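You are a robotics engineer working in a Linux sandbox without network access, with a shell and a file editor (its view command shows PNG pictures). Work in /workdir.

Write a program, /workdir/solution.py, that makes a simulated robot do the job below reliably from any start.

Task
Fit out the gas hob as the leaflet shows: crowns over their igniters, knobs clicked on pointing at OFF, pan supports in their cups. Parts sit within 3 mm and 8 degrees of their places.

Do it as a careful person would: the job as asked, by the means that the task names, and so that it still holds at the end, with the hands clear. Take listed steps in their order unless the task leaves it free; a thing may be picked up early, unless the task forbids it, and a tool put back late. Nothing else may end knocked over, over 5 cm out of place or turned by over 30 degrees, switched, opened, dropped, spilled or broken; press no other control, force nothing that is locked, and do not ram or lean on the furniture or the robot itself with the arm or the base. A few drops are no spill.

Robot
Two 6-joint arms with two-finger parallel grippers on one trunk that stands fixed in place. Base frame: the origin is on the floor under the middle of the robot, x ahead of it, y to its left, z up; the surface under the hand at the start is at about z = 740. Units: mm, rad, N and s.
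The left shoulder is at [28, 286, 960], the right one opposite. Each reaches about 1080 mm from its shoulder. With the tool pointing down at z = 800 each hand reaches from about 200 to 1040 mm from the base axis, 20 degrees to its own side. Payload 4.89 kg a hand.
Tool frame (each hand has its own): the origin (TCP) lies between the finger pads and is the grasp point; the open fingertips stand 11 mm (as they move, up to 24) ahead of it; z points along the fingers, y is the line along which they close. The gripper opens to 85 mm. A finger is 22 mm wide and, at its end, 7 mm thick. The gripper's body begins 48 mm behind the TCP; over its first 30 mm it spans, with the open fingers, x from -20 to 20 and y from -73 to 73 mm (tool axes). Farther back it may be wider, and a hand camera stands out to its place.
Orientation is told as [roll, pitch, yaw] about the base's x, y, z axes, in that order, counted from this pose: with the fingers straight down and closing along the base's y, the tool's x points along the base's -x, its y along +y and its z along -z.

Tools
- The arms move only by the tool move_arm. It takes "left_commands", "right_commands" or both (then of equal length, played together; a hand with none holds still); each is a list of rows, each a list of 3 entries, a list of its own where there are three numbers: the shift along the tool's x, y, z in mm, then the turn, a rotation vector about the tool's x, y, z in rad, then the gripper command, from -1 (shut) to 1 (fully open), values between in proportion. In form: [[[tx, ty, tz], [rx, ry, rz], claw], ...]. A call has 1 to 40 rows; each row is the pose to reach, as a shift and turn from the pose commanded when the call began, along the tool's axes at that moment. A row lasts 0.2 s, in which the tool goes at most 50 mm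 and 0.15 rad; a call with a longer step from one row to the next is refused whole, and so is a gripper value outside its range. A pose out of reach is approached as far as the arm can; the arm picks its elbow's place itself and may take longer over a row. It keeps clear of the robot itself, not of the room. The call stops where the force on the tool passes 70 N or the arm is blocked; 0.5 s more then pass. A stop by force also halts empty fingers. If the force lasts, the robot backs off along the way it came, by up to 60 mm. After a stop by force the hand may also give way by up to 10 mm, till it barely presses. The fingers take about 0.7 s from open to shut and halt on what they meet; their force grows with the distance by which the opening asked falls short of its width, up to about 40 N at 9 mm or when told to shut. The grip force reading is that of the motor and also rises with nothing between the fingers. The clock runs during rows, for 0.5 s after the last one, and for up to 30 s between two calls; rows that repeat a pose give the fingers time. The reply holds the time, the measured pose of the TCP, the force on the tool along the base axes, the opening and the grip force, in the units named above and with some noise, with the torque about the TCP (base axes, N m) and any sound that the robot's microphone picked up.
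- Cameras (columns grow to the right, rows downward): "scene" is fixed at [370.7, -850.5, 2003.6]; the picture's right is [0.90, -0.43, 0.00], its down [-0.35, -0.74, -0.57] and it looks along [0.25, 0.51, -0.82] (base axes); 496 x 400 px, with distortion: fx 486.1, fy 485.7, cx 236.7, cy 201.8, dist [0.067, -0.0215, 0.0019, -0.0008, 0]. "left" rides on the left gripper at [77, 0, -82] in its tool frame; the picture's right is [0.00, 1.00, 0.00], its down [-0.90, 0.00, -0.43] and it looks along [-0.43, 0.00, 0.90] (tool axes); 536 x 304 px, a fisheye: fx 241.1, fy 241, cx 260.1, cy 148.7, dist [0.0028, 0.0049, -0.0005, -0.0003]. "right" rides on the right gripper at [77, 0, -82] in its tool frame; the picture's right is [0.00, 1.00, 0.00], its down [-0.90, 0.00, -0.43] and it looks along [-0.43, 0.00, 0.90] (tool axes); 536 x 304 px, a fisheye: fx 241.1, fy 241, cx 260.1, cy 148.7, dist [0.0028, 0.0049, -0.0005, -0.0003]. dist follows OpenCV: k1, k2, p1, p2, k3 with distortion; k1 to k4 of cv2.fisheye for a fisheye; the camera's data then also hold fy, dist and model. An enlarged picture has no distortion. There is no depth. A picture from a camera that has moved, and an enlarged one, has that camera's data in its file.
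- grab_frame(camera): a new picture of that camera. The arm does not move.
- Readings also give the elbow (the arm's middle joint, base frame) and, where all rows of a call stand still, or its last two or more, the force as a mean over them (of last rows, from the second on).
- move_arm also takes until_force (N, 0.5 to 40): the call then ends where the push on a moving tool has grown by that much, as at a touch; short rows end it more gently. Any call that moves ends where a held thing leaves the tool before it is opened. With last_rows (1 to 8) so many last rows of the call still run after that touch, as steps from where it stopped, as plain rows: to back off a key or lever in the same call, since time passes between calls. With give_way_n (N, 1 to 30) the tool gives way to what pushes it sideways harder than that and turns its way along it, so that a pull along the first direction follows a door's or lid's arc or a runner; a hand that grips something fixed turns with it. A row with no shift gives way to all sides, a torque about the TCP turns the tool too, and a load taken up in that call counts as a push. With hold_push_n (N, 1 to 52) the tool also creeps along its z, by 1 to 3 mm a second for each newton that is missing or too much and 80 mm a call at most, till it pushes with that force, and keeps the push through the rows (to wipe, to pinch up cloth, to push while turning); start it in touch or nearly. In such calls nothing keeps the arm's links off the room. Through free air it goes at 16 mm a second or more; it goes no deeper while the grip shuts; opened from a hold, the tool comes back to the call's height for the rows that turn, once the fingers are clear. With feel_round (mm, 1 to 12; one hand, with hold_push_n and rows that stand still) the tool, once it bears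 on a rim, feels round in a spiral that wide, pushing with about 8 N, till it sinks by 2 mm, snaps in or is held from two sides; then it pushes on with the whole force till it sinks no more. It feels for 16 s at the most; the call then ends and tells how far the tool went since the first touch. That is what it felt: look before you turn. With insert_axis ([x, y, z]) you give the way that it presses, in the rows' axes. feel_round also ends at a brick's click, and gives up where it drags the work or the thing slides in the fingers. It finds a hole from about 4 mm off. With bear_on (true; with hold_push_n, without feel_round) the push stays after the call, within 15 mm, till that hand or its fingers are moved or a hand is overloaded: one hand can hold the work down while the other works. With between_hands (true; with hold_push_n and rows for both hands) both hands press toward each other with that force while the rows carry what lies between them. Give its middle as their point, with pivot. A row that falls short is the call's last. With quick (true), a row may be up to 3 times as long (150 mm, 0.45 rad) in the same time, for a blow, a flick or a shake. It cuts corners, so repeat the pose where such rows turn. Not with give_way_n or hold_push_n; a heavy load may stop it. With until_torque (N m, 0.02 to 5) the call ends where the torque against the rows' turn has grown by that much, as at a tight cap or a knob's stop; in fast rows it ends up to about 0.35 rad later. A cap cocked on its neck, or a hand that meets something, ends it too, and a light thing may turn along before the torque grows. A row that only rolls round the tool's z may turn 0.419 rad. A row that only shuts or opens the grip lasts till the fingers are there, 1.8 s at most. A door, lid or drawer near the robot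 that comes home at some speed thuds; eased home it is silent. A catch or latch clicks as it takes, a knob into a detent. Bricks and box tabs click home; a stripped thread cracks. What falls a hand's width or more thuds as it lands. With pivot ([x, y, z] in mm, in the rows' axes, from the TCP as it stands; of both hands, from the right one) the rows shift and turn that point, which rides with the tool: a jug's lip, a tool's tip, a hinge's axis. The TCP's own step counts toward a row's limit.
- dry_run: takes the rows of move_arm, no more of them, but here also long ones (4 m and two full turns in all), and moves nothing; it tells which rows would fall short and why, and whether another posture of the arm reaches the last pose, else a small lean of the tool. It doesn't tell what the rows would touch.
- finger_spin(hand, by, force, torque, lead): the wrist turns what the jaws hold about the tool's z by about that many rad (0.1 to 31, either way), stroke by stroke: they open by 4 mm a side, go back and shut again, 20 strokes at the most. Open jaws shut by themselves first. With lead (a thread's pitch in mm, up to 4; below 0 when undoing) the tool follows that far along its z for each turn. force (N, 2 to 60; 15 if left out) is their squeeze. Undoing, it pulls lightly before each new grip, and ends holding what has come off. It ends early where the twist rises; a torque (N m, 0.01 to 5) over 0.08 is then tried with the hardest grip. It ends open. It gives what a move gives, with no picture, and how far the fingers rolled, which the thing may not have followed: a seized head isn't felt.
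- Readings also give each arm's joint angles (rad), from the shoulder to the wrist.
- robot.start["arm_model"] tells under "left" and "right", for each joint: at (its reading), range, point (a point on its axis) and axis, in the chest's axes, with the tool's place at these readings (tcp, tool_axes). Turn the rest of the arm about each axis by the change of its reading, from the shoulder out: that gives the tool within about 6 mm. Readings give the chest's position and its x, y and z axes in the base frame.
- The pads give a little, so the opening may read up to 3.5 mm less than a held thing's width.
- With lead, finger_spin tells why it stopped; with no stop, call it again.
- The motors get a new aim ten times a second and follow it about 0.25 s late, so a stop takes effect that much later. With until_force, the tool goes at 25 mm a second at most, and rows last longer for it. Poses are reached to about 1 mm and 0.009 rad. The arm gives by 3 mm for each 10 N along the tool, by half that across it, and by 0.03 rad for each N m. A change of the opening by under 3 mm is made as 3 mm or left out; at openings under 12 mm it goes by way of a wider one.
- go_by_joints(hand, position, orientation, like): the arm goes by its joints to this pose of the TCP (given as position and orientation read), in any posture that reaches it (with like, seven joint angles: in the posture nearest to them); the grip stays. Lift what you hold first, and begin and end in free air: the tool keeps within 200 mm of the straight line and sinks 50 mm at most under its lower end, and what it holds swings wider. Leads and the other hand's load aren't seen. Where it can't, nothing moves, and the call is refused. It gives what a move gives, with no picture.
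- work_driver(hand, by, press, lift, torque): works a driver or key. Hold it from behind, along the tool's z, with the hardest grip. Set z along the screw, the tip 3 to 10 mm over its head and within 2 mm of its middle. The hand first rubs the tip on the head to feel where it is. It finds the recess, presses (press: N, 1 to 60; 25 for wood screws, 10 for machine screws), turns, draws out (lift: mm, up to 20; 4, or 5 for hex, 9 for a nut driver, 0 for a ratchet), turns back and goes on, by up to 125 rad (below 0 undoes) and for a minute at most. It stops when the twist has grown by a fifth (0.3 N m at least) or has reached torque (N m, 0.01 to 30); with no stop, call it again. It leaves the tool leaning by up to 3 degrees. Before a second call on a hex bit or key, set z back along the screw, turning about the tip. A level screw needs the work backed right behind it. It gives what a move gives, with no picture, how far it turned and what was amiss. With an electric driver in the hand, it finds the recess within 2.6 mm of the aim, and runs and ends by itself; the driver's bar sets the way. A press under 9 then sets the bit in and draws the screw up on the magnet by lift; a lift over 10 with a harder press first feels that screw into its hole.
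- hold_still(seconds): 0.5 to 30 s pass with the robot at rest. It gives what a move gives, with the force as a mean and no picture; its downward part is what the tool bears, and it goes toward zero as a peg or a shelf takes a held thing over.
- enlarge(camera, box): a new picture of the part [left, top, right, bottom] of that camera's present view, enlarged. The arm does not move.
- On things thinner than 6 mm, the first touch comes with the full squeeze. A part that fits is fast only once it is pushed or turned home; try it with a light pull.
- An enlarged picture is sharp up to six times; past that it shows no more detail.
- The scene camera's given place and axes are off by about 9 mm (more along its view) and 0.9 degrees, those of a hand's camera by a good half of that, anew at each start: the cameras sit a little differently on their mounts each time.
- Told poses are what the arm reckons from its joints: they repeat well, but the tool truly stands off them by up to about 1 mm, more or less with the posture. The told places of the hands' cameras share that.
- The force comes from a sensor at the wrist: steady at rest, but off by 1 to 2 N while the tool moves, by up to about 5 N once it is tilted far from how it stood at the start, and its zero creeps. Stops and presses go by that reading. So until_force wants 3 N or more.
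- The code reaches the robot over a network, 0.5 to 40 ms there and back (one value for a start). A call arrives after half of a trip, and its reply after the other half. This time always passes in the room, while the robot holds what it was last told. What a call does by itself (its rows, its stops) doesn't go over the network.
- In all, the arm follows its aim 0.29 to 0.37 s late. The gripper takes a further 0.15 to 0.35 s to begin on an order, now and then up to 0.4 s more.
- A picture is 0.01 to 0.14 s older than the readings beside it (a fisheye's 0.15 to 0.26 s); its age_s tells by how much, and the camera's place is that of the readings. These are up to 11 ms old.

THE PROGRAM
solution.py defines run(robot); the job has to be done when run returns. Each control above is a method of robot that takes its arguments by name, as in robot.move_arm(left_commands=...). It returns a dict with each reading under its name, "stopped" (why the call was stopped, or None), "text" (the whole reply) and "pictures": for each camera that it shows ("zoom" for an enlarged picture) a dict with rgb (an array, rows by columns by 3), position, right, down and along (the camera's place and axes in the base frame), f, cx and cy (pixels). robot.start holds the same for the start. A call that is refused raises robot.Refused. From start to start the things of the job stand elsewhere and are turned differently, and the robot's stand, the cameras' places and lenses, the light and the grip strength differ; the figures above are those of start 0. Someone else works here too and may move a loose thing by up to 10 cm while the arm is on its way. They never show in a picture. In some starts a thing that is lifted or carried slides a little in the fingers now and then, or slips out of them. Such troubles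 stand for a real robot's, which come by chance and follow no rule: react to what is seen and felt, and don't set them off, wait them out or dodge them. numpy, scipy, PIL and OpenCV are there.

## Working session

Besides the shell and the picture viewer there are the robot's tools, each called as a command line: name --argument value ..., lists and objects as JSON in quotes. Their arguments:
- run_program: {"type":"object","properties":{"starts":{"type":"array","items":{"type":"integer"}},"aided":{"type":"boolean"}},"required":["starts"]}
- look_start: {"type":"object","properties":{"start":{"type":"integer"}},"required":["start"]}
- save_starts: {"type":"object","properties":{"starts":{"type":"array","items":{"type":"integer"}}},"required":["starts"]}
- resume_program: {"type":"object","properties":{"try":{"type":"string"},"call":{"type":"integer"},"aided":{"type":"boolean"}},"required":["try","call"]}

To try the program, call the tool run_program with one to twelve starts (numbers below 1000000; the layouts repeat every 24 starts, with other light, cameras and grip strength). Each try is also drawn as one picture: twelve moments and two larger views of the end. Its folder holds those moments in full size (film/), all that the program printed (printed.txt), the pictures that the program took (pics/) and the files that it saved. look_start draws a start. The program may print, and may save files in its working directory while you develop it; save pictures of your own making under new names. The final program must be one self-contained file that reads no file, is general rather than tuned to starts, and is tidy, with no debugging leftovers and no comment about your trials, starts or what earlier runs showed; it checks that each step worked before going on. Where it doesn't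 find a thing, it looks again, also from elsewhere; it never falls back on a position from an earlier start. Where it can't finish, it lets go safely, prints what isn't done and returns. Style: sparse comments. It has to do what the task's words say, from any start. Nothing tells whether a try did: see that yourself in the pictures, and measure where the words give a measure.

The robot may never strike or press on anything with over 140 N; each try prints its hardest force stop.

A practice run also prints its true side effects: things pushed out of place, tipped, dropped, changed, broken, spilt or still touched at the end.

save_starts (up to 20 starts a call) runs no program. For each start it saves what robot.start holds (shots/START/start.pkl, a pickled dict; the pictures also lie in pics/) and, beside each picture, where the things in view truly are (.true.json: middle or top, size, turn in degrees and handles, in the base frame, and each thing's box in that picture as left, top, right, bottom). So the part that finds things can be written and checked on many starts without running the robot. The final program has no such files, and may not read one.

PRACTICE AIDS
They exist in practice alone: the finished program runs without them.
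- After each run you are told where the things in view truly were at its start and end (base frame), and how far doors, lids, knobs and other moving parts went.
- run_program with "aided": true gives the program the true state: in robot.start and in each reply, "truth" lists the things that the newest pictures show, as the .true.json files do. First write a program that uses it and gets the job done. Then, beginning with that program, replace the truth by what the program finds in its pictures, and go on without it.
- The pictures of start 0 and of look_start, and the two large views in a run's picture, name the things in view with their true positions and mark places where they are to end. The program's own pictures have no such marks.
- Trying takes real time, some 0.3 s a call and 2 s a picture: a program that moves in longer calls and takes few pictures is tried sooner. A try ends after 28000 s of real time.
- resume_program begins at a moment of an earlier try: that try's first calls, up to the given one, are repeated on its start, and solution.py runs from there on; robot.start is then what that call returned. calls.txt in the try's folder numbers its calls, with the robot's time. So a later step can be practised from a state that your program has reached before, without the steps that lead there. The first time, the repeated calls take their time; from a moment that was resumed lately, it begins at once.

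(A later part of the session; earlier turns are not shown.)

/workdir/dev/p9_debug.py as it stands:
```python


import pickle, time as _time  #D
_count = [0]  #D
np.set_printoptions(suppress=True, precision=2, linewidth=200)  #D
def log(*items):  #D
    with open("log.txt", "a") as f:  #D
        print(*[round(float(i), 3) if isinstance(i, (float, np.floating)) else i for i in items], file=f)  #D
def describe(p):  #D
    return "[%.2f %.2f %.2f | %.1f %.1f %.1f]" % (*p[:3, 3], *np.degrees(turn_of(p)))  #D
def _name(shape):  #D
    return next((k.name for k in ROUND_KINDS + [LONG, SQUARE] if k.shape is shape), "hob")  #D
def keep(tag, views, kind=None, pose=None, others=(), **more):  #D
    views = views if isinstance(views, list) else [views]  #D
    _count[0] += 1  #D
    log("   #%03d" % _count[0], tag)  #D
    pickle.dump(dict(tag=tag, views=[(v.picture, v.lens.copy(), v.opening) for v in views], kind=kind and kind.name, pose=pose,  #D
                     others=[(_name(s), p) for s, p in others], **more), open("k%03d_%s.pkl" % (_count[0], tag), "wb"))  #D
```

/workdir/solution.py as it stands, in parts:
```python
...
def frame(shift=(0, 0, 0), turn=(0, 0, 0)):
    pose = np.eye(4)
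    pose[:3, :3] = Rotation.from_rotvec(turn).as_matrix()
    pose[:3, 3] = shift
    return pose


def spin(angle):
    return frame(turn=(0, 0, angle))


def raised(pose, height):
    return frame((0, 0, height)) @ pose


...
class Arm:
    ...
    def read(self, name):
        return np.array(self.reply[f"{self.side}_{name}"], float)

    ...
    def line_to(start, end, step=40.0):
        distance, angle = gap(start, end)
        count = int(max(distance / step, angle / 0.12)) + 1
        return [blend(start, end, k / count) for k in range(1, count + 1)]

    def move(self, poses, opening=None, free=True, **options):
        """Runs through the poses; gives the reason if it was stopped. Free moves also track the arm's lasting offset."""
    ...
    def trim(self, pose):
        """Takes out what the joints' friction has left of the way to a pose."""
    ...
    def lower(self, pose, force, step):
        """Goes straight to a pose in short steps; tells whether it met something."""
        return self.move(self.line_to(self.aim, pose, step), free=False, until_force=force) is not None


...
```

```bash
cd /workdir; cat dev/p2_vision.py
```

```text
# ---------------------------------------------------------------- pictures

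class View:
    """A picture of a hand camera; lens holds that camera's place on its mount and its scale error."""

    def __init__(self, picture, lens, opening):
        self.picture, self.lens, self.gripper = picture, lens, gripper_shape(round(opening))
        self.opening = opening  #D
        self.told = frame(picture["position"])
        self.told[:3, :3] = Rotation.from_matrix(np.c_[picture["right"], picture["down"], picture["along"]]).as_matrix()
        self.tool = self.told @ inv(CAMERA)
        self.image = np.sqrt(np.asarray(picture["rgb"], np.float32) + 4)
        self.gradient, self.fields = gradients(self.image, 1.0), {}

    @property
    def pose(self):
        return self.told @ frame(self.lens[:3], self.lens[3:6])

    def project(self, points):
        return project(self.picture, points, 1 + self.lens[6])

    def clear(self, points, margin=5):
        """Tells which points (camera frame) lie in the picture and clear of the fingers."""
        height, width = self.image.shape[:2]
        u, v = self.project(points).T
        seen = (u > margin) & (u < width - 1 - margin) & (v > margin) & (v < height - 1 - margin)
        seen &= unit(points)[:, 2] > 0.5
        mount = inv(self.tool) @ self.pose
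        seen[seen] = ~self.gripper.hides(apply(mount, points[seen]), mount[:3, 3])
        return seen

    def edges(self, shape, pose, others=()):
        """The visible edge points of a shape and their tangents, with their pixels, normals and signs of contrast."""
        local = inv(self.pose) @ pose
        eye = inv(local)[:3, 3]
        points, tangents, looks = shape.edges(eye)
        keep = np.flatnonzero(self.clear(apply(local, points)))
        keep = keep[~shape.hides(points[keep], eye)]
        for other, place in others:
            into = inv(place) @ pose
            keep = keep[~other.hides(apply(into, points[keep]), apply(into, eye), -0.3)]
        points, tangents, dark, marked = points[keep], tangents[keep], looks[keep] == DARK, looks[keep] == MARK
        across = np.cross(unit(points - eye), tangents)
        keep = norm(across, axis=1) > 0.3
        across = 0.4 * unit(across)
        pixels = self.project(apply(local, points))
        along = unit(self.project(apply(local, points + 0.2 * tangents)) - pixels)
        normals, signs = np.c_[-along[:, 1], along[:, 0]], -1.0 * marked
        if dark.any():
            ahead, behind = (shape.hides(eye + 1.5 * (points + s * across - eye), eye, 0) for s in (1, -1))
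            keep &= ~dark | (ahead != behind)
            side = np.sign(((self.project(apply(local, points + across)) - pixels) * normals).sum(1))
            signs += dark * side * np.where(ahead, -1, 1)
        return points[keep], tangents[keep], pixels[keep], normals[keep], signs[keep]

    def nearest_edges(self, pixels, normals, signs, reach):
        """Searches along each normal; gives the offset of the best edge and its strength."""
        steps = np.arange(-np.ceil(reach) - 1, np.ceil(reach) + 1.1, 0.5)
        u, v = ((pixels[:, k, None] + steps * normals[:, k, None]).astype(np.float32) for k in (0, 1))
        gu, gv = (cv2.remap(g, u, v, cv2.INTER_CUBIC) for g in self.gradient)
        nu, nv = normals[:, 0, None, None], normals[:, 1, None, None]
        across = gu * nu + gv * nv
        size = norm(across, axis=2) * (across.sum(2) * signs[:, None] >= 0)
        inner = size[:, 1:-1]
        peaks = (inner >= size[:, :-2]) & (inner > size[:, 2:]) & (inner > 1.5 * norm(gu * nv - gv * nu, axis=2)[:, 1:-1])
        score = peaks * np.minimum(inner, 1 + 0.2 * inner) * np.exp(-(steps[1:-1] / reach) ** 2)
        best, rows = score.argmax(1) + 1, np.arange(len(pixels))
        before, peak, after = size[rows, best - 1], size[rows, best], size[rows, best + 1]
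        offsets = steps[best] + np.clip(0.25 * (before - after) / np.minimum(before - 2 * peak + after, -1e-6), -0.5, 0.5)
        return offsets, peak * (score.max(1) > 0)

    def field(self, step):
        if step not in self.fields:
            small = cv2.resize(self.image, None, fx=1 / step, fy=1 / step, interpolation=cv2.INTER_AREA)
            self.fields[step] = edge_field(*gradients(small, 1.0), 0.5)
        return self.fields[step]

    def colours(self, points):
        pixels = self.project(apply(inv(self.pose), points)).astype(np.float32)
        return cv2.remap(self.image, pixels[None], None, cv2.INTER_LINEAR, borderMode=cv2.BORDER_REPLICATE)[0]

    def best_shift(self, pixels, normals, signs, span):
        """The shift in pixels, within the span, that lays edge points best on the picture's edges, and its score."""
        step = int(np.clip(span / 12, 1, 4))
        cells = int(min(span / step, 60)) + 1
        field = cv2.copyMakeBorder(self.field(step), *[cells + 1] * 4, cv2.BORDER_CONSTANT)
        nu, nv = normals.T
        weights = np.c_[nu * nu - nv * nv, 2 * nu * nv, signs * nu, signs * nv] / (1 + np.abs(signs))[:, None]
        places = np.rint((pixels + 0.5) / step + 0.5).astype(int)
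        score = sum(field[v:v + 2 * cells + 1, u:u + 2 * cells + 1] @ w for (u, v), w in zip(places, weights.astype(np.float32)))
        _, best, _, at = cv2.minMaxLoc(score)
        return (np.array(at) - cells) * step, best / len(pixels)

    def pixels_per_mm(self, pose, points):
        return self.picture["f"] / np.median(norm(apply(pose, points) - self.pose[:3, 3], axis=1))


def project(picture, points, scale=1.0):
    x, y, z = np.atleast_2d(points).T
    if picture.get("model") == "fisheye":
        r = np.hypot(x, y) + 1e-9
        angle = np.arctan2(r, z)
        gain = angle * np.polyval(np.r_[picture["dist"][::-1], 1], angle ** 2) / r
    else:
        gain = 1 / np.maximum(z, 1)
    return np.c_[picture["cx"] + scale * picture["f"] * gain * x,
                 picture["cy"] + scale * picture.get("fy", picture["f"]) * gain * y]


def gradients(image, blur):
    smooth = cv2.GaussianBlur(image, (0, 0), blur)
    return cv2.Sobel(smooth, cv2.CV_32F, 1, 0) / 8, cv2.Sobel(smooth, cv2.CV_32F, 0, 1) / 8


def edge_field(gu, gv, faint):
    """Per pixel: the edge's doubled direction, then the direction towards the brighter side."""
    power = (gu * gu + gv * gv).sum(2) + faint ** 2
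    root = np.sqrt(3 * power)
    return np.dstack([(gu * gu - gv * gv).sum(2) / power, 2 * (gu * gv).sum(2) / power, gu.sum(2) / root, gv.sum(2) / root])


def adjust(views, shape, place, spread, reaches, others=()):
    """Finds the values x, within their spread, at which the shape at place(x, view number) meets the pictures' edges."""
    spread = np.asarray(spread, float)
    x = np.zeros(len(spread))
    for reach in reaches:
        found = []
        for k, view in enumerate(views):
            pose = place(x, k)
            points, _, pixels, normals, signs = view.edges(shape, pose, others)
            if len(points) >= 8:
                span = max(reach * view.pixels_per_mm(pose, points), 1.5)
                if reach > 3:
                    shift, score = view.best_shift(pixels, normals, signs, span)
                    offsets, strength = normals @ shift, np.full(len(points), score)
                else:
                    offsets, strength = view.nearest_edges(pixels, normals, signs, span)
                good = strength > 0.12
                found.append((k, points[good], (pixels + offsets[:, None] * normals)[good], normals[good],
                              np.sqrt(np.minimum(strength[good] / 0.6, 1))))
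        if sum(len(item[1]) for item in found) < 8:
            break

        def misses(values):
            parts = []
            for k, points, targets, normals, weights in found:
                pose = place(values, k)
                pixels = views[k].project(apply(inv(views[k].pose) @ pose, points))
                parts.append(weights * ((pixels - targets) * normals).sum(1))
            return np.concatenate(parts)

        miss = misses(x)
        slopes = np.stack([(misses(x + step) - miss) / 1e-3 for step in np.diag(spread * 1e-3)], 1)
        for _ in range(4):
            weights = 0.25 / (1 + (miss / max(0.5, 1.5 * np.median(np.abs(miss)))) ** 2)
            x = x - spread * np.linalg.solve(slopes.T @ (slopes * weights[:, None]) + np.eye(len(x)),
                                             slopes.T @ (weights * miss) + x / spread)
            miss = misses(x)
    place(x, 0)
    return x


def agreement(views, shape, pose, others=()):
    """The share of the shape's visible edges that the pictures show."""
    hits = []
    for view in views:
        points, _, pixels, normals, signs = view.edges(shape, pose, others)
        if len(points):
            near = max(1.0, 0.35 * view.pixels_per_mm(pose, points))
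            offsets, strength = view.nearest_edges(pixels, normals, signs, 1.5 * near)
            hits.extend((np.abs(offsets) < near) * np.clip(strength / 0.15 - 0.7, 0, 1))
    return float(np.mean(hits)) if len(hits) >= 20 else 0.0


def plan_view(view, plane, xs, ys):
    """The picture as seen from above on a plane's grid (rows along y), and where it is valid."""
    local = inv(view.pose) @ plane

    def grid(step):
        x, y = np.meshgrid(xs[::step], ys[::step])
        return apply(local, np.c_[x.ravel(), y.ravel(), np.zeros(x.size)]), x.shape

    points, size = grid(1)
    pixels = view.project(points).astype(np.float32).reshape(*size, 2)
    coarse, small = grid(4)
    valid = cv2.erode(view.clear(coarse, 2).reshape(small).astype(np.uint8), np.ones((3, 3), np.uint8))
    return cv2.remap(view.image, pixels, None, cv2.INTER_LINEAR), cv2.resize(valid, size[::-1], interpolation=cv2.INTER_NEAREST)


def peaks_of(score, apart, least, count):
    tops = (score >= cv2.dilate(score, np.ones((2 * apart + 1,) * 2, np.uint8))) & (score > least)
    rows, columns = np.nonzero(tops)
    order = np.argsort(-score[rows, columns])[:count]
    return rows[order], columns[order]


def spot_hob(view, level):
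    """Matches the dark cups and spindle bosses; gives the hob's rough pose and how many of them agree."""
    xs, ys = (view.pose[k, 3] + np.arange(-500, 600, 2.0) for k in (0, 1))
    image, valid = plan_view(view, frame((0, 0, level)), xs, ys)
    grey = cv2.GaussianBlur(image.mean(2), (0, 0), 1)
    around = cv2.morphologyEx(grey, cv2.MORPH_CLOSE, cv2.getStructuringElement(cv2.MORPH_ELLIPSE, (19, 19)))
    dark = cv2.GaussianBlur(1 - grey / np.maximum(around, 1), (0, 0), 3)
    ring = np.zeros((25, 25), np.uint8)
    cv2.circle(ring, (12, 12), 11, 1)
    rows, columns = peaks_of((dark - cv2.dilate(dark, ring)) * valid, 6, 0.04, 30)
    spots = xs[columns] + 1j * ys[rows]
    marks = np.array(CUPS + SPINDLES) @ (1, 1j)
    best = None, 0
    for a, b in zip(*np.triu_indices(len(marks), 1)):
        turns = (spots[None, :] - spots[:, None]) / (marks[b] - marks[a])
        for i, j in zip(*np.nonzero(np.abs(np.abs(turns) - 1) < 0.07)):
            apart = np.abs((spots[i] + (marks - marks[a]) * turns[i, j])[:, None] - spots)
            near = apart.min(1) < 8
            if near.sum() > best[1]:
                mine, theirs = marks[near], spots[apart.argmin(1)[near]]
                angle = np.angle(((theirs - theirs.mean()) * np.conj(mine - mine.mean())).sum())
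                middle = theirs.mean() - mine.mean() * np.exp(1j * angle)
                best = frame((middle.real, middle.imag, level), (0, 0, angle)), near.sum()
    return best


def calibrate(views, hob):
    """Fits the camera's place on its mount, and the hob's pose, to pairs of pictures from several sides."""
    lens = views[0].lens
    stands = (len(views) + 1) // 2

    def place(x, k):
        lens[:] = x[:7]
        return frame(x[11:].reshape(-1, 3)[k // 2]) @ hob @ frame(x[7:10], (0, 0, x[10]))

    x = adjust(views, HOB_MARKS, place, [4, 4, 7] + [0.006] * 3 + [0.005, 15, 15, 10, 0.03] + [0.06] * 3 * stands,
               (28, 12, 6, 3, 1.5, 0.8, 0.5, 0.5))
    return hob @ frame(x[7:10], (0, 0, x[10])), [agreement([view], HOB_MARKS, place(x, k)) for k, view in enumerate(views)]


def ground_grid(view, level, pitch):
    """Grid lines round the place that the camera looks at, and the cells that it sees steeply enough."""
    eye = view.pose[:3, 3]
    reach = 1.15 * (eye[2] - level)
    xs, ys = (np.arange(eye[k] - reach, eye[k] + reach, pitch) for k in (0, 1))
    return xs, ys, np.hypot(*np.meshgrid(xs - eye[0], ys - eye[1])) < reach


def round_spots(view, level):
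    """Places on a level where the picture shows something round: x, y, radius and score."""
    pitch = 1.5
    xs, ys, steep = ground_grid(view, level, pitch)
    image, valid = plan_view(view, frame((0, 0, level)), xs, ys)
    field = edge_field(*gradients(image, 1.0), 0.5) * valid[..., None]
    x, y = np.meshgrid(*[np.arange(-27, 28) * pitch] * 2)
    radii, scores = np.arange(17, 37, 2.0), []
    for r in radii:
        ring = np.exp(-((np.hypot(x, y) - r) / pitch) ** 2) * np.exp(2j * np.arctan2(y, x))
        ring /= np.abs(ring).sum()
        scores.append(cv2.filter2D(field[..., 0], -1, ring.real) + cv2.filter2D(field[..., 1], -1, ring.imag))
    score, size = np.max(scores, 0) * valid * steep, radii[np.argmax(scores, 0)]
    return [(xs[j], ys[i], size[i, j], score[i, j]) for i, j in zip(*peaks_of(score, 16, 0.3, 30))]


def scan(views, shape, poses, cell, seen_at=None, others=()):
    """Scores many poses of a shape at once, to within cell mm, by the edges visible at one pose, or else by all."""
    score, count = np.zeros(len(poses)), 1
    for view in views:
        points, tangents, signs = shape.points, shape.tangents, 0
        if seen_at is not None:
            points, tangents, _, _, signs = view.edges(shape, seen_at, others)
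        if len(points) == 0:
            continue
        step = int(np.clip(round(cell * view.pixels_per_mm(poses[len(poses) // 2], points)), 1, 5))
        local = inv(view.pose) @ np.array(poses)
        pixels, ahead = (view.project((p @ local[:, :3, :3].transpose(0, 2, 1) + local[:, None, :3, 3]).reshape(-1, 3))
                         for p in (points, points + 0.2 * tangents))
        nv, nu = (unit(ahead - pixels) * (1, -1)).reshape(len(poses), -1, 2).transpose(2, 0, 1)
        places = ((pixels + 0.5) / step - 0.5).astype(np.float32).reshape(len(poses), -1, 2)
        field = cv2.remap(view.field(step), places, None, cv2.INTER_LINEAR).transpose(2, 0, 1)
        match = field[0] * (nu * nu - nv * nv) + field[1] * 2 * nu * nv + signs * (field[2] * nu + field[3] * nv)
        score, count = score + np.maximum(match / (1 + np.abs(signs)), -0.1).sum(1), count + len(points)
    return score / count


def settle(views, shape, pose, spread, reaches, others=()):
    """Fits a pose; spread holds how far it may be off along and about its own axes."""
    def place(x, _):
        return pose @ frame(x[:3], x[3:])

    return place(adjust(views, shape, place, np.maximum(spread, 1e-4), reaches, others), 0)


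def find_near(views, shape, pose, extent):
    """Searches a range of x, y and yaw round a pose for a large standing thing."""
    for step in (2, 1):
        pitch = np.array([2, 2, 0.01]) * step ** 2
        xs, ys, yaws = (np.arange(-e, e + p / 2, p) for e, p in zip(extent, pitch))
        turns = [spin(yaw) for yaw in yaws]
        poses = [shifted @ turn for shifted in [pose @ frame((x, y, 0)) for x in xs for y in ys] for turn in turns]
        scores = scan(views, shape, poses, 2 * step)
        pose, extent = poses[scores.argmax()], 1.5 * pitch
    return pose, scores.max()


def find_support(views, kind, level, hidden=()):
    """Matches a support's dark bars on a level; hidden lists shapes and poses that are not to be taken for it."""
    pitch, plane = 3.0, frame((0, 0, level + 39))
    eyes = np.array([view.pose[:2, 3] for view in views])
    xs, ys = (np.arange(eyes[:, k].min() - 420, eyes[:, k].max() + 420, pitch) for k in (0, 1))
    dark, count = np.zeros((2, len(ys), len(xs)), np.float32)
    for view in views:
        image, valid = plan_view(view, plane, xs, ys)
        valid = valid * (np.hypot(*np.meshgrid(xs - view.pose[0, 3], ys - view.pose[1, 3])) < 1.3 * (view.pose[2, 3] - level))
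        grey = image.mean(2)
        around = cv2.morphologyEx(grey, cv2.MORPH_CLOSE, cv2.getStructuringElement(cv2.MORPH_ELLIPSE, (7, 7)))
        dark += valid * np.clip((1 - grey / np.maximum(around, 1)) / 0.3, 0, 1)
        count += valid
    dark /= np.maximum(count, 1)

    def draw(canvas, shape, pose, origin, value, width):
        for low, high in shape.boxes:
            ends = (low + high) / 2 + np.outer((-0.5, 0.5), (high - low) * (high - low == (high - low).max()))
            a, b = np.rint(16 * (apply(pose, ends)[:, :2] - origin) / pitch).astype(int).tolist()
            cv2.line(canvas, a, b, value, width, shift=4)

    for shape, pose in hidden:
        draw(dark, shape, pose, (xs[0], ys[0]), 0, 6)
    dark = cv2.GaussianBlur(cv2.dilate(dark, np.ones((2, 2), np.uint8)), (0, 0), 0.8)
    best = 0, None
    for yaw in np.arange(0, 2 * np.pi / kind.turns, 0.04):
        bars = np.zeros((141, 141), np.float32)
        draw(bars, kind.shape, spin(yaw), (-70 * pitch,) * 2, 1, 1)
        _, score, _, (j, i) = cv2.minMaxLoc(cv2.filter2D(dark, -1, bars / bars.sum(), borderType=cv2.BORDER_CONSTANT))
        if score > best[0]:
            best = score, frame((xs[j], ys[i], level), (0, 0, yaw))
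    return best


def locate(view, kind, guess, reach, others=()):
    """Finds a round part that stands upright near a guess, however it is turned."""
    def rough(pose):
        points, _, pixels, normals, signs = view.edges(kind.shape, pose, others)
        if len(points) < 20:
            return 0
        return view.best_shift(pixels, normals, signs, reach * view.pixels_per_mm(pose, points))[1]

    starts = [guess]
    if kind is KNOB:
        starts = sorted((guess @ spin(yaw) for yaw in np.arange(0, 2 * np.pi, 0.15)), key=rough)[-4:]
    poses = [settle([view], kind.shape, start, (reach, reach, 0, 0, 0, 0.1 * (kind is KNOB)), (reach, 2.5, 1.2, 0.6), others)
             for start in starts]
    pose = max(poses, key=lambda p: agreement([view], kind.shape, p, others))
    if kind.family == "crown":
        pose = turn_to_eye([view], kind, pose, np.pi)
    return settle([view], kind.shape, pose, (1, 1, 0, 0, 0, 0.05 * kind.turns), (1.2, 0.6, 0.5), others)


def turn_to_eye(views, kind, pose, reach):
    eye = Shape()
    for r in (3.6, 6.7):
        eye.circle(-kind.radius - 7.5, 0, 12, r)
    poses = [pose @ spin(yaw) for yaw in np.arange(-reach, reach, 0.012)]
    return poses[np.argmax(scan(views, eye, poses, 0.2) + scan(views, eye, poses, 0.6))]


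def likeness(view, kind, pose, others=()):
    """How well a picture bears out a round part at a pose, by its edges and its colour."""
    share = agreement([view], kind.shape, pose, others)
    a = np.arange(24) * np.pi / 12
    height, r = {"crown": (20, kind.radius - 4.5), "cap": (13, kind.radius - 8), "bezel": (8, 15), "knob": (12, 13)}[kind.family]
    top, middle, ground = (np.median(view.colours(apply(pose, np.c_[radius * np.cos(a), radius * np.sin(a), z + 0 * a])), 0)
                           for radius, z in ((r, height), (3, height), (kind.radius + 22, 0)))
    brass, dark = top[2] / top[0] < 0.68, max(top.mean(), middle.mean()) < 0.8 * ground.mean()
    fits = {"crown": brass, "cap": dark, "knob": dark, "bezel": True}[kind.family]
    return share * (1 if fits else 0.6)


def identify(view, guess, reach):
    """The likeness, kind and pose of the round part that an enlarged picture shows best near a guess."""
    poses = {kind: locate(view, kind, guess, reach) for kind in ROUND_KINDS}
    return max(((likeness(view, kind, pose), kind, pose) for kind, pose in poses.items()), key=lambda item: item[0])


def find_held(views, kind, grip):
    """Finds a part between the pads, where it may have slid and pitched; gives its pose in the tool's frame."""
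    pads = views[0].tool @ frame((0, 0, 12))
    local = inv(pads) @ views[0].tool @ grip
    pitch = 1.6 / min(kind.radius, 110)
    turns = [frame(turn=(0, angle, 0)) @ local for angle in np.arange(-7, 8) * pitch]
    shifts = [pads @ frame((x, 0, z)) for x in np.arange(-7, 8) * 1.6 for z in np.arange(-6, 7) * 1.6]
    poses = [shift @ turn for shift in shifts for turn in turns]
    scores = scan(views, kind.shape, poses, 0.7, pads @ local)
    fits = []
    for start in [pads @ local] + [poses[k] for k in np.argsort(-scores)[:16:5]]:
        def place(x, _):
            return pads @ frame(x[:3], x[3:6]) @ inv(pads) @ start @ spin(x[6])

        spread = (1.5, 0.7, 1.5, 0.008, pitch, 0.008, 0.04 if kind.family == "crown" else 1e-4)
        pose = place(adjust(views, kind.shape, place, spread, (2, 1.2, 0.7, 0.5)), 0)
        fits.append((agreement(views, kind.shape, pose) + 0.04 * (not fits), pose))
    share, pose = max(fits, key=lambda fit: fit[0])
    if kind.family == "crown":
        pose = settle(views, kind.shape, turn_to_eye(views, kind, pose, 0.25), (0, 0, 0, 0, 0, 0.03), (0.7, 0.5))
    return inv(views[0].tool) @ pose, share
```

```bash
cd /workdir; for s in 0 1 2 3; do echo "start $s"; grep -v '^   #' runs/011_start$s/log.txt | awk '/== .*knob/{f=1} f' | grep -E "^(held|target|trim|down|push|==)" | awk '{print}' | cut -c1-75 | head -24; done; grep -E "lens" runs/011_start*/log.txt | cut -c1-170
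```

```text
start 0
== left knob left True [865.13 380.98] [-0.   -0.   -0.33] [0.   0.   0.37]
held [1.57 -0.27 0.25 | 0.1 -0.4 -0.1] 0.998 12.1
target [0.15 0.05 -0.00 | -0.0 0.0 -0.0] 0.81
trim [-0.2   0.24 15.24] [ 0.4  0.  -0.3]
down [ 0.5  -0.16  3.44] [ 1.6 -0.2 -0.1] 0 stopped in row 13 (left hand): 
push 20 [538.9  89.  832.9] [-0.9  0.9 19.1] 
push 32 [539.   89.  832.8] [-4.1  2.7 31.1] 
push 42 [538.3  89.4 832.1] [-5.7  6.1 40.3]  snap
== left knob left True [538.74  89.54] [0.   0.   0.37] [0.   0.   0.37] t 
held [1.12 -0.72 0.37 | -0.1 -0.2 -0.1] 0.97 12.1
target [0.10 0.20 0.00 | -0.0 0.0 -0.0] 0.767
trim [ 0.1  -0.37 16.01] [0.1 0.  0.3]
down [ 0.7  -0.07  6.51] [ 0.7 -0.4 -0.2] 0 stopped in row 11 (left hand): 
down [ 0.4  -0.37  1.31] [ 0.4 -0.2  0.3] 0 stopped in row 7 (left hand): t
push 20 [538.7  89.2 833. ] [-1.   0.4 18.7] 
push 32 [538.7  89.1 832.8] [-2.9  1.2 32.3] 
push 42 [538.7  89.4 831.7] [-5.1  2.3 42.1]  snap
== left knob left True [538.74  89.54] [0.   0.   0.37] [0.   0.   0.37] t 
held [1.05 -0.54 0.16 | -0.0 -0.3 -0.0] 1.026 12.1
target [0.08 0.06 -0.03 | -0.0 -0.0 -0.0] 0.784
trim [-0.22 -0.01 16.07] [ 0.3 -0.5  0.2]
down [ 0.58 -0.21  5.87] [ 0.3 -0.6  0. ] 0 stopped in row 11 (left hand): 
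down [ 0.78 -0.21  1.17] [ 0.8 -0.3  1.8] 0 stopped in row 9 (left hand): t
push 20 [538.9  89.3 832.9] [-0.5  0.4 19.2] 
start 1
== left knob left True [892.52 362.04] [-0.   -0.   -0.01] [0.   0.   0.37]
held [-0.39 -0.67 0.16 | -0.0 0.7 -0.0] 1.01 12.1
target [0.64 0.02 0.05 | 0.0 0.0 -0.0] 0.829
trim [-0.12  0.51 15.48] [ 0.5 -0.5  0.2]
down [ 0.08  0.01 10.08] [ 0.  -1.1  0.3] 0 stopped in row 8 (left hand): t
down [-0.22 -0.49  9.58] [ 0.5 -0.9  0.2] 0 stopped in row 6 (left hand): t
held [-0.01 0.00 -0.02 | 0.0 0.3 0.0] 1.01 12.1
target [0.42 -0.20 0.05 | 0.0 0.0 -0.0] 0.81
trim [-0.23 -0.08 15.76] [ 0.2 -0.3  0.7]
down [ 0.07 -0.48  9.76] [ 0.6 -1.1  0.8] 0 stopped in row 9 (left hand): t
down [ 0.47 -0.38  9.86] [ 0.2 -1.8  1.1] 0 stopped in row 5 (left hand): t
held [0.00 -0.01 -0.02 | -0.0 0.1 0.0] 1.025 12.1
target [0.56 -0.07 0.05 | 0.0 0.0 -0.0] 0.837
trim [ 0.17  0.19 15.85] [-0.2 -0.2  0.2]
down [-0.23 -1.01  6.55] [-0.3 -0.6 -0.4] 0 stopped in row 11 (left hand): 
down [-0.13 -0.41  1.35] [ 0.  -1.4  1. ] 0 stopped in row 8 (left hand): t
push 20 [540.9  90.2 834.6] [-2.  -2.5 18.8] 
push 32 [540.8  89.5 833.4] [-6.6 -0.4 30.4]  snap
== left knob left True [540.48  90.38] [0.   0.   0.37] [0.   0.   0.37] t 
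held [-0.63 -1.30 -0.09 | -0.1 1.0 -0.1] 1.01 12.1
target [0.54 -0.07 0.04 | 0.0 0.0 -0.0] 0.781
trim [ 0.4  -0.25 16.37] [0.1 0.  0.3]
down [-0.2  -0.55  9.47] [ 0.2 -2.1 -0.1] 0 stopped in row 9 (left hand): t
down [-0.2  -0.35  9.87] [-0.2 -1.3  1.3] 0 stopped in row 4 (left hand): t
start 2
== left knob left True [913.19 325.33] [-0.   -0.    0.18] [ 0.    0.   -2.
held [-0.76 -0.12 -0.12 | 0.0 -0.2 0.1] 0.989 11.9
target [0.07 0.03 -0.01 | -0.0 -0.0 -0.0] 0.0
trim [ 0.1   0.03 15.74] [ 1.  -0.1  0.3]
down [ 0.4  -0.37  9.74] [ 1.3 -1.3  0.4] 0 stopped in row 9 (left hand): t
down [ 0.2  -0.17  9.74] [ 1.2 -1.1  0.1] 0 stopped in row 5 (left hand): t
held [0.04 -0.02 0.23 | 0.0 0.1 0.1] 0.994 11.9
target [-0.05 -0.05 0.00 | 0.0 0.0 0.0] 0.0
trim [-0.47 -1.02 16.46] [ 0.4 -0.3 -0.1]
down [ 0.33 -0.82  9.16] [ 1.3 -0.6 -0.7] 0 stopped in row 9 (left hand): t
down [ 0.23 -0.62  1.26] [ 1.6 -0.5  1.2] 0 stopped in row 11 (left hand): 
push 20 [539.8  90.1 832.9] [-0.1  0.2 18.8] 
push 32 [539.8  90.  832. ] [-4.   1.5 30.9]  snap
== left knob left True [539.    90.68] [0.   0.   0.37] [0.   0.   0.37] t 
held [0.87 -0.63 0.55 | -0.2 0.2 0.0] 0.995 11.9
target [-0.05 0.05 0.00 | -0.0 0.0 -0.0] 0.862
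trim [ 0.04  0.43 16.53] [ 0.2 -0.2 -0.8]
down [0.24 0.13 9.43] [ 1.1 -1.4 -1.1] 0 stopped in row 9 (left hand): the 
down [ 0.34 -0.67  1.73] [ 1.  -0.6  1.9] 0 stopped in row 11 (left hand): 
push 20 [539.   89.7 832.6] [-0.6  0.4 19.8] 
push 32 [539.   89.9 831.4] [-1.2  1.5 28.7]  snap
== left knob left True [539.    90.68] [0.   0.   0.37] [0.   0.   0.37] t 
held [0.92 -0.82 -0.79 | -0.3 4.6 0.0] 0.971 11.9
target [-0.20 0.00 -0.03 | -0.0 -0.0 -0.0] 0.775
start 3
== left knob left True [892.54 301.6 ] [-0. -0.  0.] [0.   0.   0.37] t 129
held [0.85 -1.43 0.41 | -0.0 0.4 -0.1] 0.913 12.0
target [-0.14 0.13 -0.06 | -0.0 -0.0 -0.0] 0.75
trim [ 0.39 -0.28 16.02] [-0.1  0.1  0.1]
down [ 0.49 -0.08  9.92] [ 1.1 -0.7  0.1] 0 stopped in row 9 (left hand): t
down [ 0.79 -0.38  9.72] [ 1.4 -1.   0.7] 0 stopped in row 5 (left hand): t
held [-0.01 -0.01 -0.12 | 0.1 0.6 -0.0] 0.968 12.0
target [-0.20 0.28 -0.04 | 0.0 -0.0 -0.0] 0.771
trim [-0.03 -0.81 15.79] [-0.1 -0.1 -0.2]
down [ 0.47 -0.91  9.79] [ 1.  -0.3  0.7] 0 stopped in row 9 (left hand): t
down [ 0.77 -0.71  9.59] [ 2.1 -1.1  0.8] 0 stopped in row 5 (left hand): t
held [0.01 0.04 -0.04 | 0.1 0.0 -0.0] 0.962 12.0
target [-0.06 0.25 -0.09 | -0.0 -0.0 -0.0] 0.8
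trim [ 0.06  0.09 16.3 ] [0.  0.  0.2]
down [ 0.46 -0.31 10.2 ] [ 0.8 -1.2  0.5] 0 stopped in row 8 (left hand): t
down [ 0.76 -0.71  9.5 ] [ 1.2 -1.1  0.3] 0 stopped in row 6 (left hand): t
held [-0.01 0.03 0.00 | 0.1 0.1 -0.0] 0.953 12.0
target [-0.01 0.00 -0.07 | -0.0 -0.0 -0.0] 0.761
trim [ 0.26 -0.88 16.48] [ 0.2  0.  -0.2]
down [ 0.46 -0.58  9.28] [ 0.9 -0.9  0.5] 0 stopped in row 10 (left hand): 
down [ 0.86 -0.58  8.98] [ 1.1 -0.7  0.6] 0 stopped in row 6 (left hand): t
runs/011_start0/log.txt:right lens [ 0.9   0.17 11.67 -2.09 -3.31  2.94 -0.66] [715.24  14.61 782.95] -0.0 [1.   1.   0.98 0.98 0.97 0.97 0.94 0.96 0.96 0.96 0.94 1.   0.
runs/011_start0/log.txt:left lens [-4.32  4.45  2.87  2.36 -2.72 -3.67 -3.62] [714.1   14.45 781.98] -0.001 [1.   1.   0.98 0.98 0.96 0.98 0.96 0.97 0.99 0.98 0.99 0.94 0
runs/011_start1/log.txt:right lens [  1.66  -2.83 -11.62  -8.91   0.76   3.27  -0.43] [714.83  14.65 782.84] -0.001 [0.98 0.99 0.97 0.91 0.98 0.93 0.95 0.92 0.99 0.99 0.8
runs/011_start1/log.txt:left lens [ 0.41  4.81 -1.   11.98 -0.44  7.11 -3.69] [715.93  15.49 783.08] 0.001 [0.99 0.98 0.99 0.98 0.97 1.   0.95 0.97 0.96 0.99 0.94 0.92 0.
runs/011_start2/log.txt:right lens [-3.47  3.25  0.08  3.03  6.13 -0.38 -0.1 ] [715.31  14.   782.38] 0.0 [1.   1.   0.97 0.98 0.99 0.98 0.76 0.98 0.98 0.95 0.95 0.88 1. 
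runs/011_start2/log.txt:left lens [ -1.36   4.04  -5.68  -1.92   4.62 -10.42  -1.06] [714.34  15.55 781.74] -0.001 [1.   1.   0.98 0.99 0.99 0.99 0.98 0.98 0.98 0.99 0.99
runs/011_start3/log.txt:right lens [ 0.13 -4.85  5.7  -1.37  4.73 -8.6  -0.52] [715.36  13.69 782.76] -0.002 [1.   0.99 0.96 0.95 0.99 0.97 0.94 0.92 0.99 0.99 0.92 0.97 
runs/011_start3/log.txt:left lens [ 0.59 -3.33 11.43 11.3  10.63  5.38 -2.54] [714.63  14.3  782.81] 0.001 [1.   0.99 1.   0.99 0.91 0.86 0.7  0.73 0.78 0.99 0.84 0.96 0.
```

```bash
cd /workdir; sed -n '225,262p' runs/011_start3/calls.txt | tr '\n' ';'; echo; grep -v '^   #' runs/011_start3/log.txt | grep -E "^==|TROUBLE" | cut -c1-150; ls -la runs/011_start3/pics | tail -3; tail -3 runs/011_start3/printed.txt
```

```text
225 441.4 s move_arm;226 442.9 s move_arm;227 451.0 s move_arm;228 454.9 s move_arm;229 455.0 s enlarge;230 456.1 s move_arm;231 457.8 s move_arm;232 458.7 s move_arm;233 459.6 s move_arm;234 462.6 s move_arm;235 464.8 s move_arm;236 466.3 s move_arm;237 467.9 s move_arm;238 467.9 s enlarge;239 475.1 s move_arm;240 475.2 s grab_frame;241 475.5 s enlarge;242 479.7 s move_arm;243 479.7 s enlarge;244 480.7 s move_arm;245 483.0 s move_arm;246 486.2 s move_arm;247 487.4 s move_arm;248 489.8 s move_arm;249 491.3 s move_arm;250 498.7 s move_arm;251 498.7 s enlarge;252 499.8 s move_arm;253 501.5 s move_arm;254 505.2 s move_arm;255 506.9 s move_arm;256 508.4 s move_arm;257 508.4 s enlarge;258 515.7 s move_arm;259 523.8 s move_arm;260 523.9 s enlarge;261 524.9 s move_arm;262 527.2 s move_arm;
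== large crown right True [ 674.67 -533.43] [ 0.   -0.    0.79] [0.   0.   0.25] t 152.6
== medium crown right True [ 784.09 -355.61] [-0.05  0.3  -1.73] [ 0.29 -0.09  0.3 ] t 193.3
== small crown right True [ 706.93 -268.01] [ 0.    0.   -2.28] [0.   0.   0.56] t 230.8
== large cap right True [ 878.68 -354.09] [-0.   -0.    0.09] [0.   0.   1.12] t 270.1
== medium cap right True [ 772.58 -508.66] [-0.3   0.01  0.03] [0.27 0.13 2.71] t 301.9
== small cap right True [1069.42 -265.89] [0.51 0.19 2.81] [-0.17  0.51  1.23] t 341.7
== left bezel right True [ 816.54 -255.36] [ 0.    0.   -1.53] [0.  0.  0.1] t 371.7
== middle bezel right True [ 921.78 -474.25] [ 0.   -0.   -0.04] [0. 0. 0.] t 413.0
TROUBLE the bezel is not where it should be t 420.6 [ 924.3 -472.6  800.2] 53.6 
== middle bezel right True [1072.54 -339.47] [0.49 0.23 2.74] [-0.54 -0.07 -0.12] t 423.9
== right bezel right True [ 953.88 -535.29] [ 0.   0.  -0.1] [ 0.    0.   -0.11] t 475.1
== left knob left True [892.54 301.6 ] [-0. -0.  0.] [0.   0.   0.37] t 129.0
TROUBLE the knob does not go into its place t 588.2 [538.   89.2 880.8] 12.0 
-rw-r--r-- 1 agent agent 422588 Jan  1  1970 330_zoom.png
-rw-r--r-- 1 agent agent    190 Jan  1  1970 341_zoom.json
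-rw-r--r-- 1 agent agent 420307 Jan  1  1970 341_zoom.png
    places = self.world.spare_places(thing) + [(thing.pose, 3)] * (tilt_of(thing.pose) < 0.03)
                                              ~~~~~~~~~~~~~~~~~~^~~~~~~~~~~~~~~~~~~~~~~~~~~~~~
TypeError: can't multiply sequence by non-int of type 'numpy.bool'
```

```bash
cd /workdir; sed -n '262,308p' runs/011_start3/calls.txt | tr '\n' ';'
```

```text
262 527.2 s move_arm;263 528.3 s move_arm;264 529.8 s move_arm;265 531.3 s move_arm;266 536.4 s move_arm;267 536.5 s enlarge;268 537.5 s move_arm;269 539.2 s move_arm;270 540.1 s move_arm;271 541.0 s move_arm;272 542.0 s move_arm;273 542.9 s move_arm;274 545.2 s move_arm;275 546.8 s move_arm;276 548.3 s move_arm;277 550.0 s move_arm;278 550.0 s enlarge;279 551.1 s move_arm;280 552.8 s move_arm;281 553.7 s move_arm;282 554.6 s move_arm;283 555.5 s move_arm;284 556.4 s move_arm;285 558.7 s move_arm;286 560.2 s move_arm;287 561.8 s move_arm;288 563.5 s move_arm;289 563.5 s enlarge;290 564.6 s move_arm;291 566.3 s move_arm;292 567.2 s move_arm;293 568.1 s move_arm;294 569.0 s move_arm;295 571.2 s move_arm;296 572.8 s move_arm;297 574.4 s move_arm;298 576.1 s move_arm;299 576.1 s enlarge;300 577.2 s move_arm;301 578.9 s move_arm;302 579.8 s move_arm;303 580.7 s move_arm;304 581.6 s move_arm;305 582.5 s move_arm;306 585.0 s move_arm;307 586.6 s move_arm;308 588.2 s move_arm;
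```

```bash
cd /workdir; cat > dev/x2.py <<'EOF'

def run(robot):
    L = Arm(robot, "left")
    L.claw = -1
    top = L.tool
    log("top", top[:3, 3], L.opening)
    def probe(dx, dy, yaw, force=5):
        p = frame((dx, dy, 0)) @ top @ spin(yaw)
        L.move([p] * 2, free=False)
        L.trim(p)
        L.lower(raised(p, -20), force, 1.2)
        log("probe", dx, dy, yaw, (L.tool - top)[:3, 3] + (0, 0, 16), L.read("ft_force"), L.read("wrist_torque"), describe(inv(top) @ L.tool))
        L.move(L.line_to(L.aim, raised(L.aim, top[2, 3] - L.aim[2, 3]), 5), free=False)
        L.aim = L.tool
    for dx, dy in ((0, 0), (1, 0), (-1, 0), (0, 1), (0, -1), (1, -1), (1, 1), (-1, -1), (-1, 1), (2, 0), (0, -2), (2, -2), (-2, 0), (0, 2)):
        probe(dx, dy, 0)
    for yaw in (-0.1, -0.05, 0.05, 0.1):
        probe(0, 0, yaw)
    probe(0, 0, 0, 10)
    probe(0, 0, 0, 15)
    probe(-1, 1, 0, 15)
EOF
cat dev/p[1-4]_*.py dev/p9_debug.py dev/x2.py > solution.py
```

```text
(no output)
```

resume_program --try "011_start3" --call 273 --aided true

```text
start 3: the program ran to its end; ended at 700 s after 125 calls; force stops 0; side effects: hob knob0 is still touched; picture: runs/012_start3/film.png
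truly, at the start (base frame, mm): small burner crown middle [712.0, -273.0, 750.0], turned 43.0 degrees; small burner cap middle [1069.0, -265.0, 747.0], turned 97.0 degrees; medium burner crown middle [783.0, -362.0, 750.0], turned -13.0 degrees; medium burner cap middle [773.0, -508.0, 747.0], turned 146.0 degrees; large burner crown middle [673.0, -526.0, 750.0], turned -158.0 degrees; large burner cap middle [879.0, -353.0, 747.0], turned 83.0 degrees; knob bezel middle [817.0, -255.0, 744.0], turned 20.0 degrees; knob bezel middle [922.0, -473.0, 744.0], turned 169.0 degrees; knob bezel middle [1072.0, -338.0, 744.0], turned 132.0 degrees; long pan support middle [663.0, 424.0, 763.0], turned -99.0 degrees; square pan support middle [561.0, -340.0, 763.0], turned -96.0 degrees; hob knob middle [892.0, 302.0, 754.0], turned -89.0 degrees; hob knob middle [939.0, 366.0, 754.0], turned 56.0 degrees; hob knob middle [1010.0, 376.0, 754.0], turned 156.0 degrees
truly, at the end (base frame, mm): small burner crown middle [671.0, 123.0, 793.0], turned -90.0 degrees; small burner cap middle [679.0, 122.0, 803.0], turned -153.0 degrees; medium burner crown middle [845.0, 123.0, 793.0], turned -90.0 degrees; medium burner cap middle [852.0, 123.0, 803.0], turned 39.0 degrees; large burner crown middle [785.0, -93.0, 793.0], turned -90.0 degrees; large burner cap middle [792.0, -93.0, 803.0], turned 42.0 degrees; knob bezel middle [540.0, 90.0, 786.0], turned -40.0 degrees; knob bezel middle [540.0, -60.0, 786.0], turned -148.0 degrees; knob bezel middle [540.0, 15.0, 786.0], turned -27.0 degrees; long pan support middle [663.0, 424.0, 763.0], turned -99.0 degrees; square pan support middle [561.0, -340.0, 763.0], turned -96.0 degrees; hob knob middle [537.0, 92.0, 824.0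], turned -90.0 degrees; hob knob middle [939.0, 366.0, 754.0], turned 56.0 degrees; hob knob middle [1010.0, 376.0, 754.0], turned 156.0 degrees
```

```bash
cd /workdir; cat runs/012_start3/log.txt | cut -c1-160
```

```text
top [538.6  89.9 849.2] 12.0
probe 0 0 0 [ 0.8 -0.6  9.4] [ 0.9 -0.3  1.1] [-0.04  0.01  0.  ] [-0.74 -0.62 6.61 | 0.1 0.0 -0.0]
probe 1 0 0 [ 1.1 -0.7  1.3] [ 0.2 -0.8  1.1] [-0.04  0.01  0.  ] [-0.96 -0.74 14.71 | 0.1 0.1 0.0]
probe -1 0 0 [-0.2 -0.2 10.4] [ 0.6 -0.7  0.7] [ 0.02 -0.02  0.02] [0.25 -0.22 5.60 | 0.1 0.0 -0.0]
probe 0 1 0 [ 0.7  0.1 10. ] [ 0.6 -0.9  0.3] [0.04 0.   0.01] [-0.64 0.09 6.01 | 0.1 0.0 -0.0]
probe 0 -1 0 [ 0.5 -1.2  5.7] [ 0.7  0.  -0.2] [ 0.05 -0.04  0.03] [-0.40 -1.23 10.30 | -0.1 -0.2 -0.0]
probe 1 -1 0 [ 0.9 -1.3  1.3] [ 0.8 -0.1  0.7] [0.07 0.   0.02] [-0.76 -1.34 14.70 | 0.1 0.1 0.0]
probe 1 1 0 [ 0.8 -0.1  9.9] [ 0.6 -0.7  0.4] [-0.06  0.01  0.01] [-0.74 -0.11 6.11 | 0.2 -0.1 0.1]
probe -1 -1 0 [-0.5 -1.6 10.8] [0.8 0.5 0.3] [ 0.05 -0.03  0.02] [0.54 -1.62 5.19 | 0.1 0.0 -0.0]
probe -1 1 0 [-1.1  1.  11.6] [ 0.1 -0.3  0.8] [0.04 0.01 0.  ] [1.15 0.98 4.39 | 0.1 0.1 0.0]
probe 2 0 0 [ 2.6 -0.3 10.6] [-0.3 -0.6  0.3] [0.01 0.01 0.02] [-2.55 -0.30 5.42 | 0.1 0.1 0.0]
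probe 0 -2 0 [ 0.3 -2.2 10.2] [0.2 0.3 0.3] [ 0.05 -0.05  0.01] [-0.25 -2.22 5.80 | 0.1 0.1 0.0]
probe 2 -2 0 [ 1.7 -1.6  9.7] [0.  0.2 0.9] [0.   0.03 0.  ] [-1.64 -1.61 6.31 | 0.1 0.1 0.0]
probe -2 0 0 [-1.  -0.4 11.1] [ 0.8 -0.1  0.6] [-0.03 -0.04  0.02] [1.05 -0.42 4.89 | 0.1 0.0 -0.0]
probe 0 2 0 [-0.5  1.8 12. ] [-0.1  0.1  0.8] [-0.03 -0.01  0.02] [0.55 1.79 4.00 | -0.2 -0.3 -0.0]
probe 0 0 -0.1 [ 0.2 -0.2 10.1] [ 0.7 -0.5  0.4] [-0.05 -0.03  0.01] [-0.14 -0.22 5.90 | -0.1 -0.2 -5.7]
probe 0 0 -0.05 [ 0.4 -0.8  9.7] [ 1.4 -0.3  0.4] [-0.01 -0.01  0.02] [-0.34 -0.82 6.30 | -0.1 -0.1 -3.0]
probe 0 0 0.05 [ 0.6 -0.3  9.3] [ 0.3 -0.7  0.6] [0.02 0.02 0.  ] [-0.53 -0.32 6.70 | 0.5 -0.1 2.6]
probe 0 0 0.1 [ 0.2 -0.2 10.2] [ 1.1 -0.8  0.2] [0.01 0.   0.04] [-0.14 -0.22 5.80 | -0.1 -0.1 5.8]
probe 0 0 0 [ 1.1 -0.5  1.3] [0.2 0.  1.7] [-0.05 -0.02  0.01] [-0.96 -0.54 14.71 | 0.3 0.2 0.2]
probe 0 0 0 [ 1.  -0.6  1. ] [ 1.7  0.4 11.5] [-0.03  0.04  0.01] [-0.85 -0.64 15.01 | 0.1 -0.1 0.2]
probe -1 1 0 [ 0.4 -0.3  9.9] [ 1.7 -2.1  0.7] [-0.04 -0.09  0.  ] [-0.34 -0.32 6.10 | 0.3 -0.3 -0.3]
```

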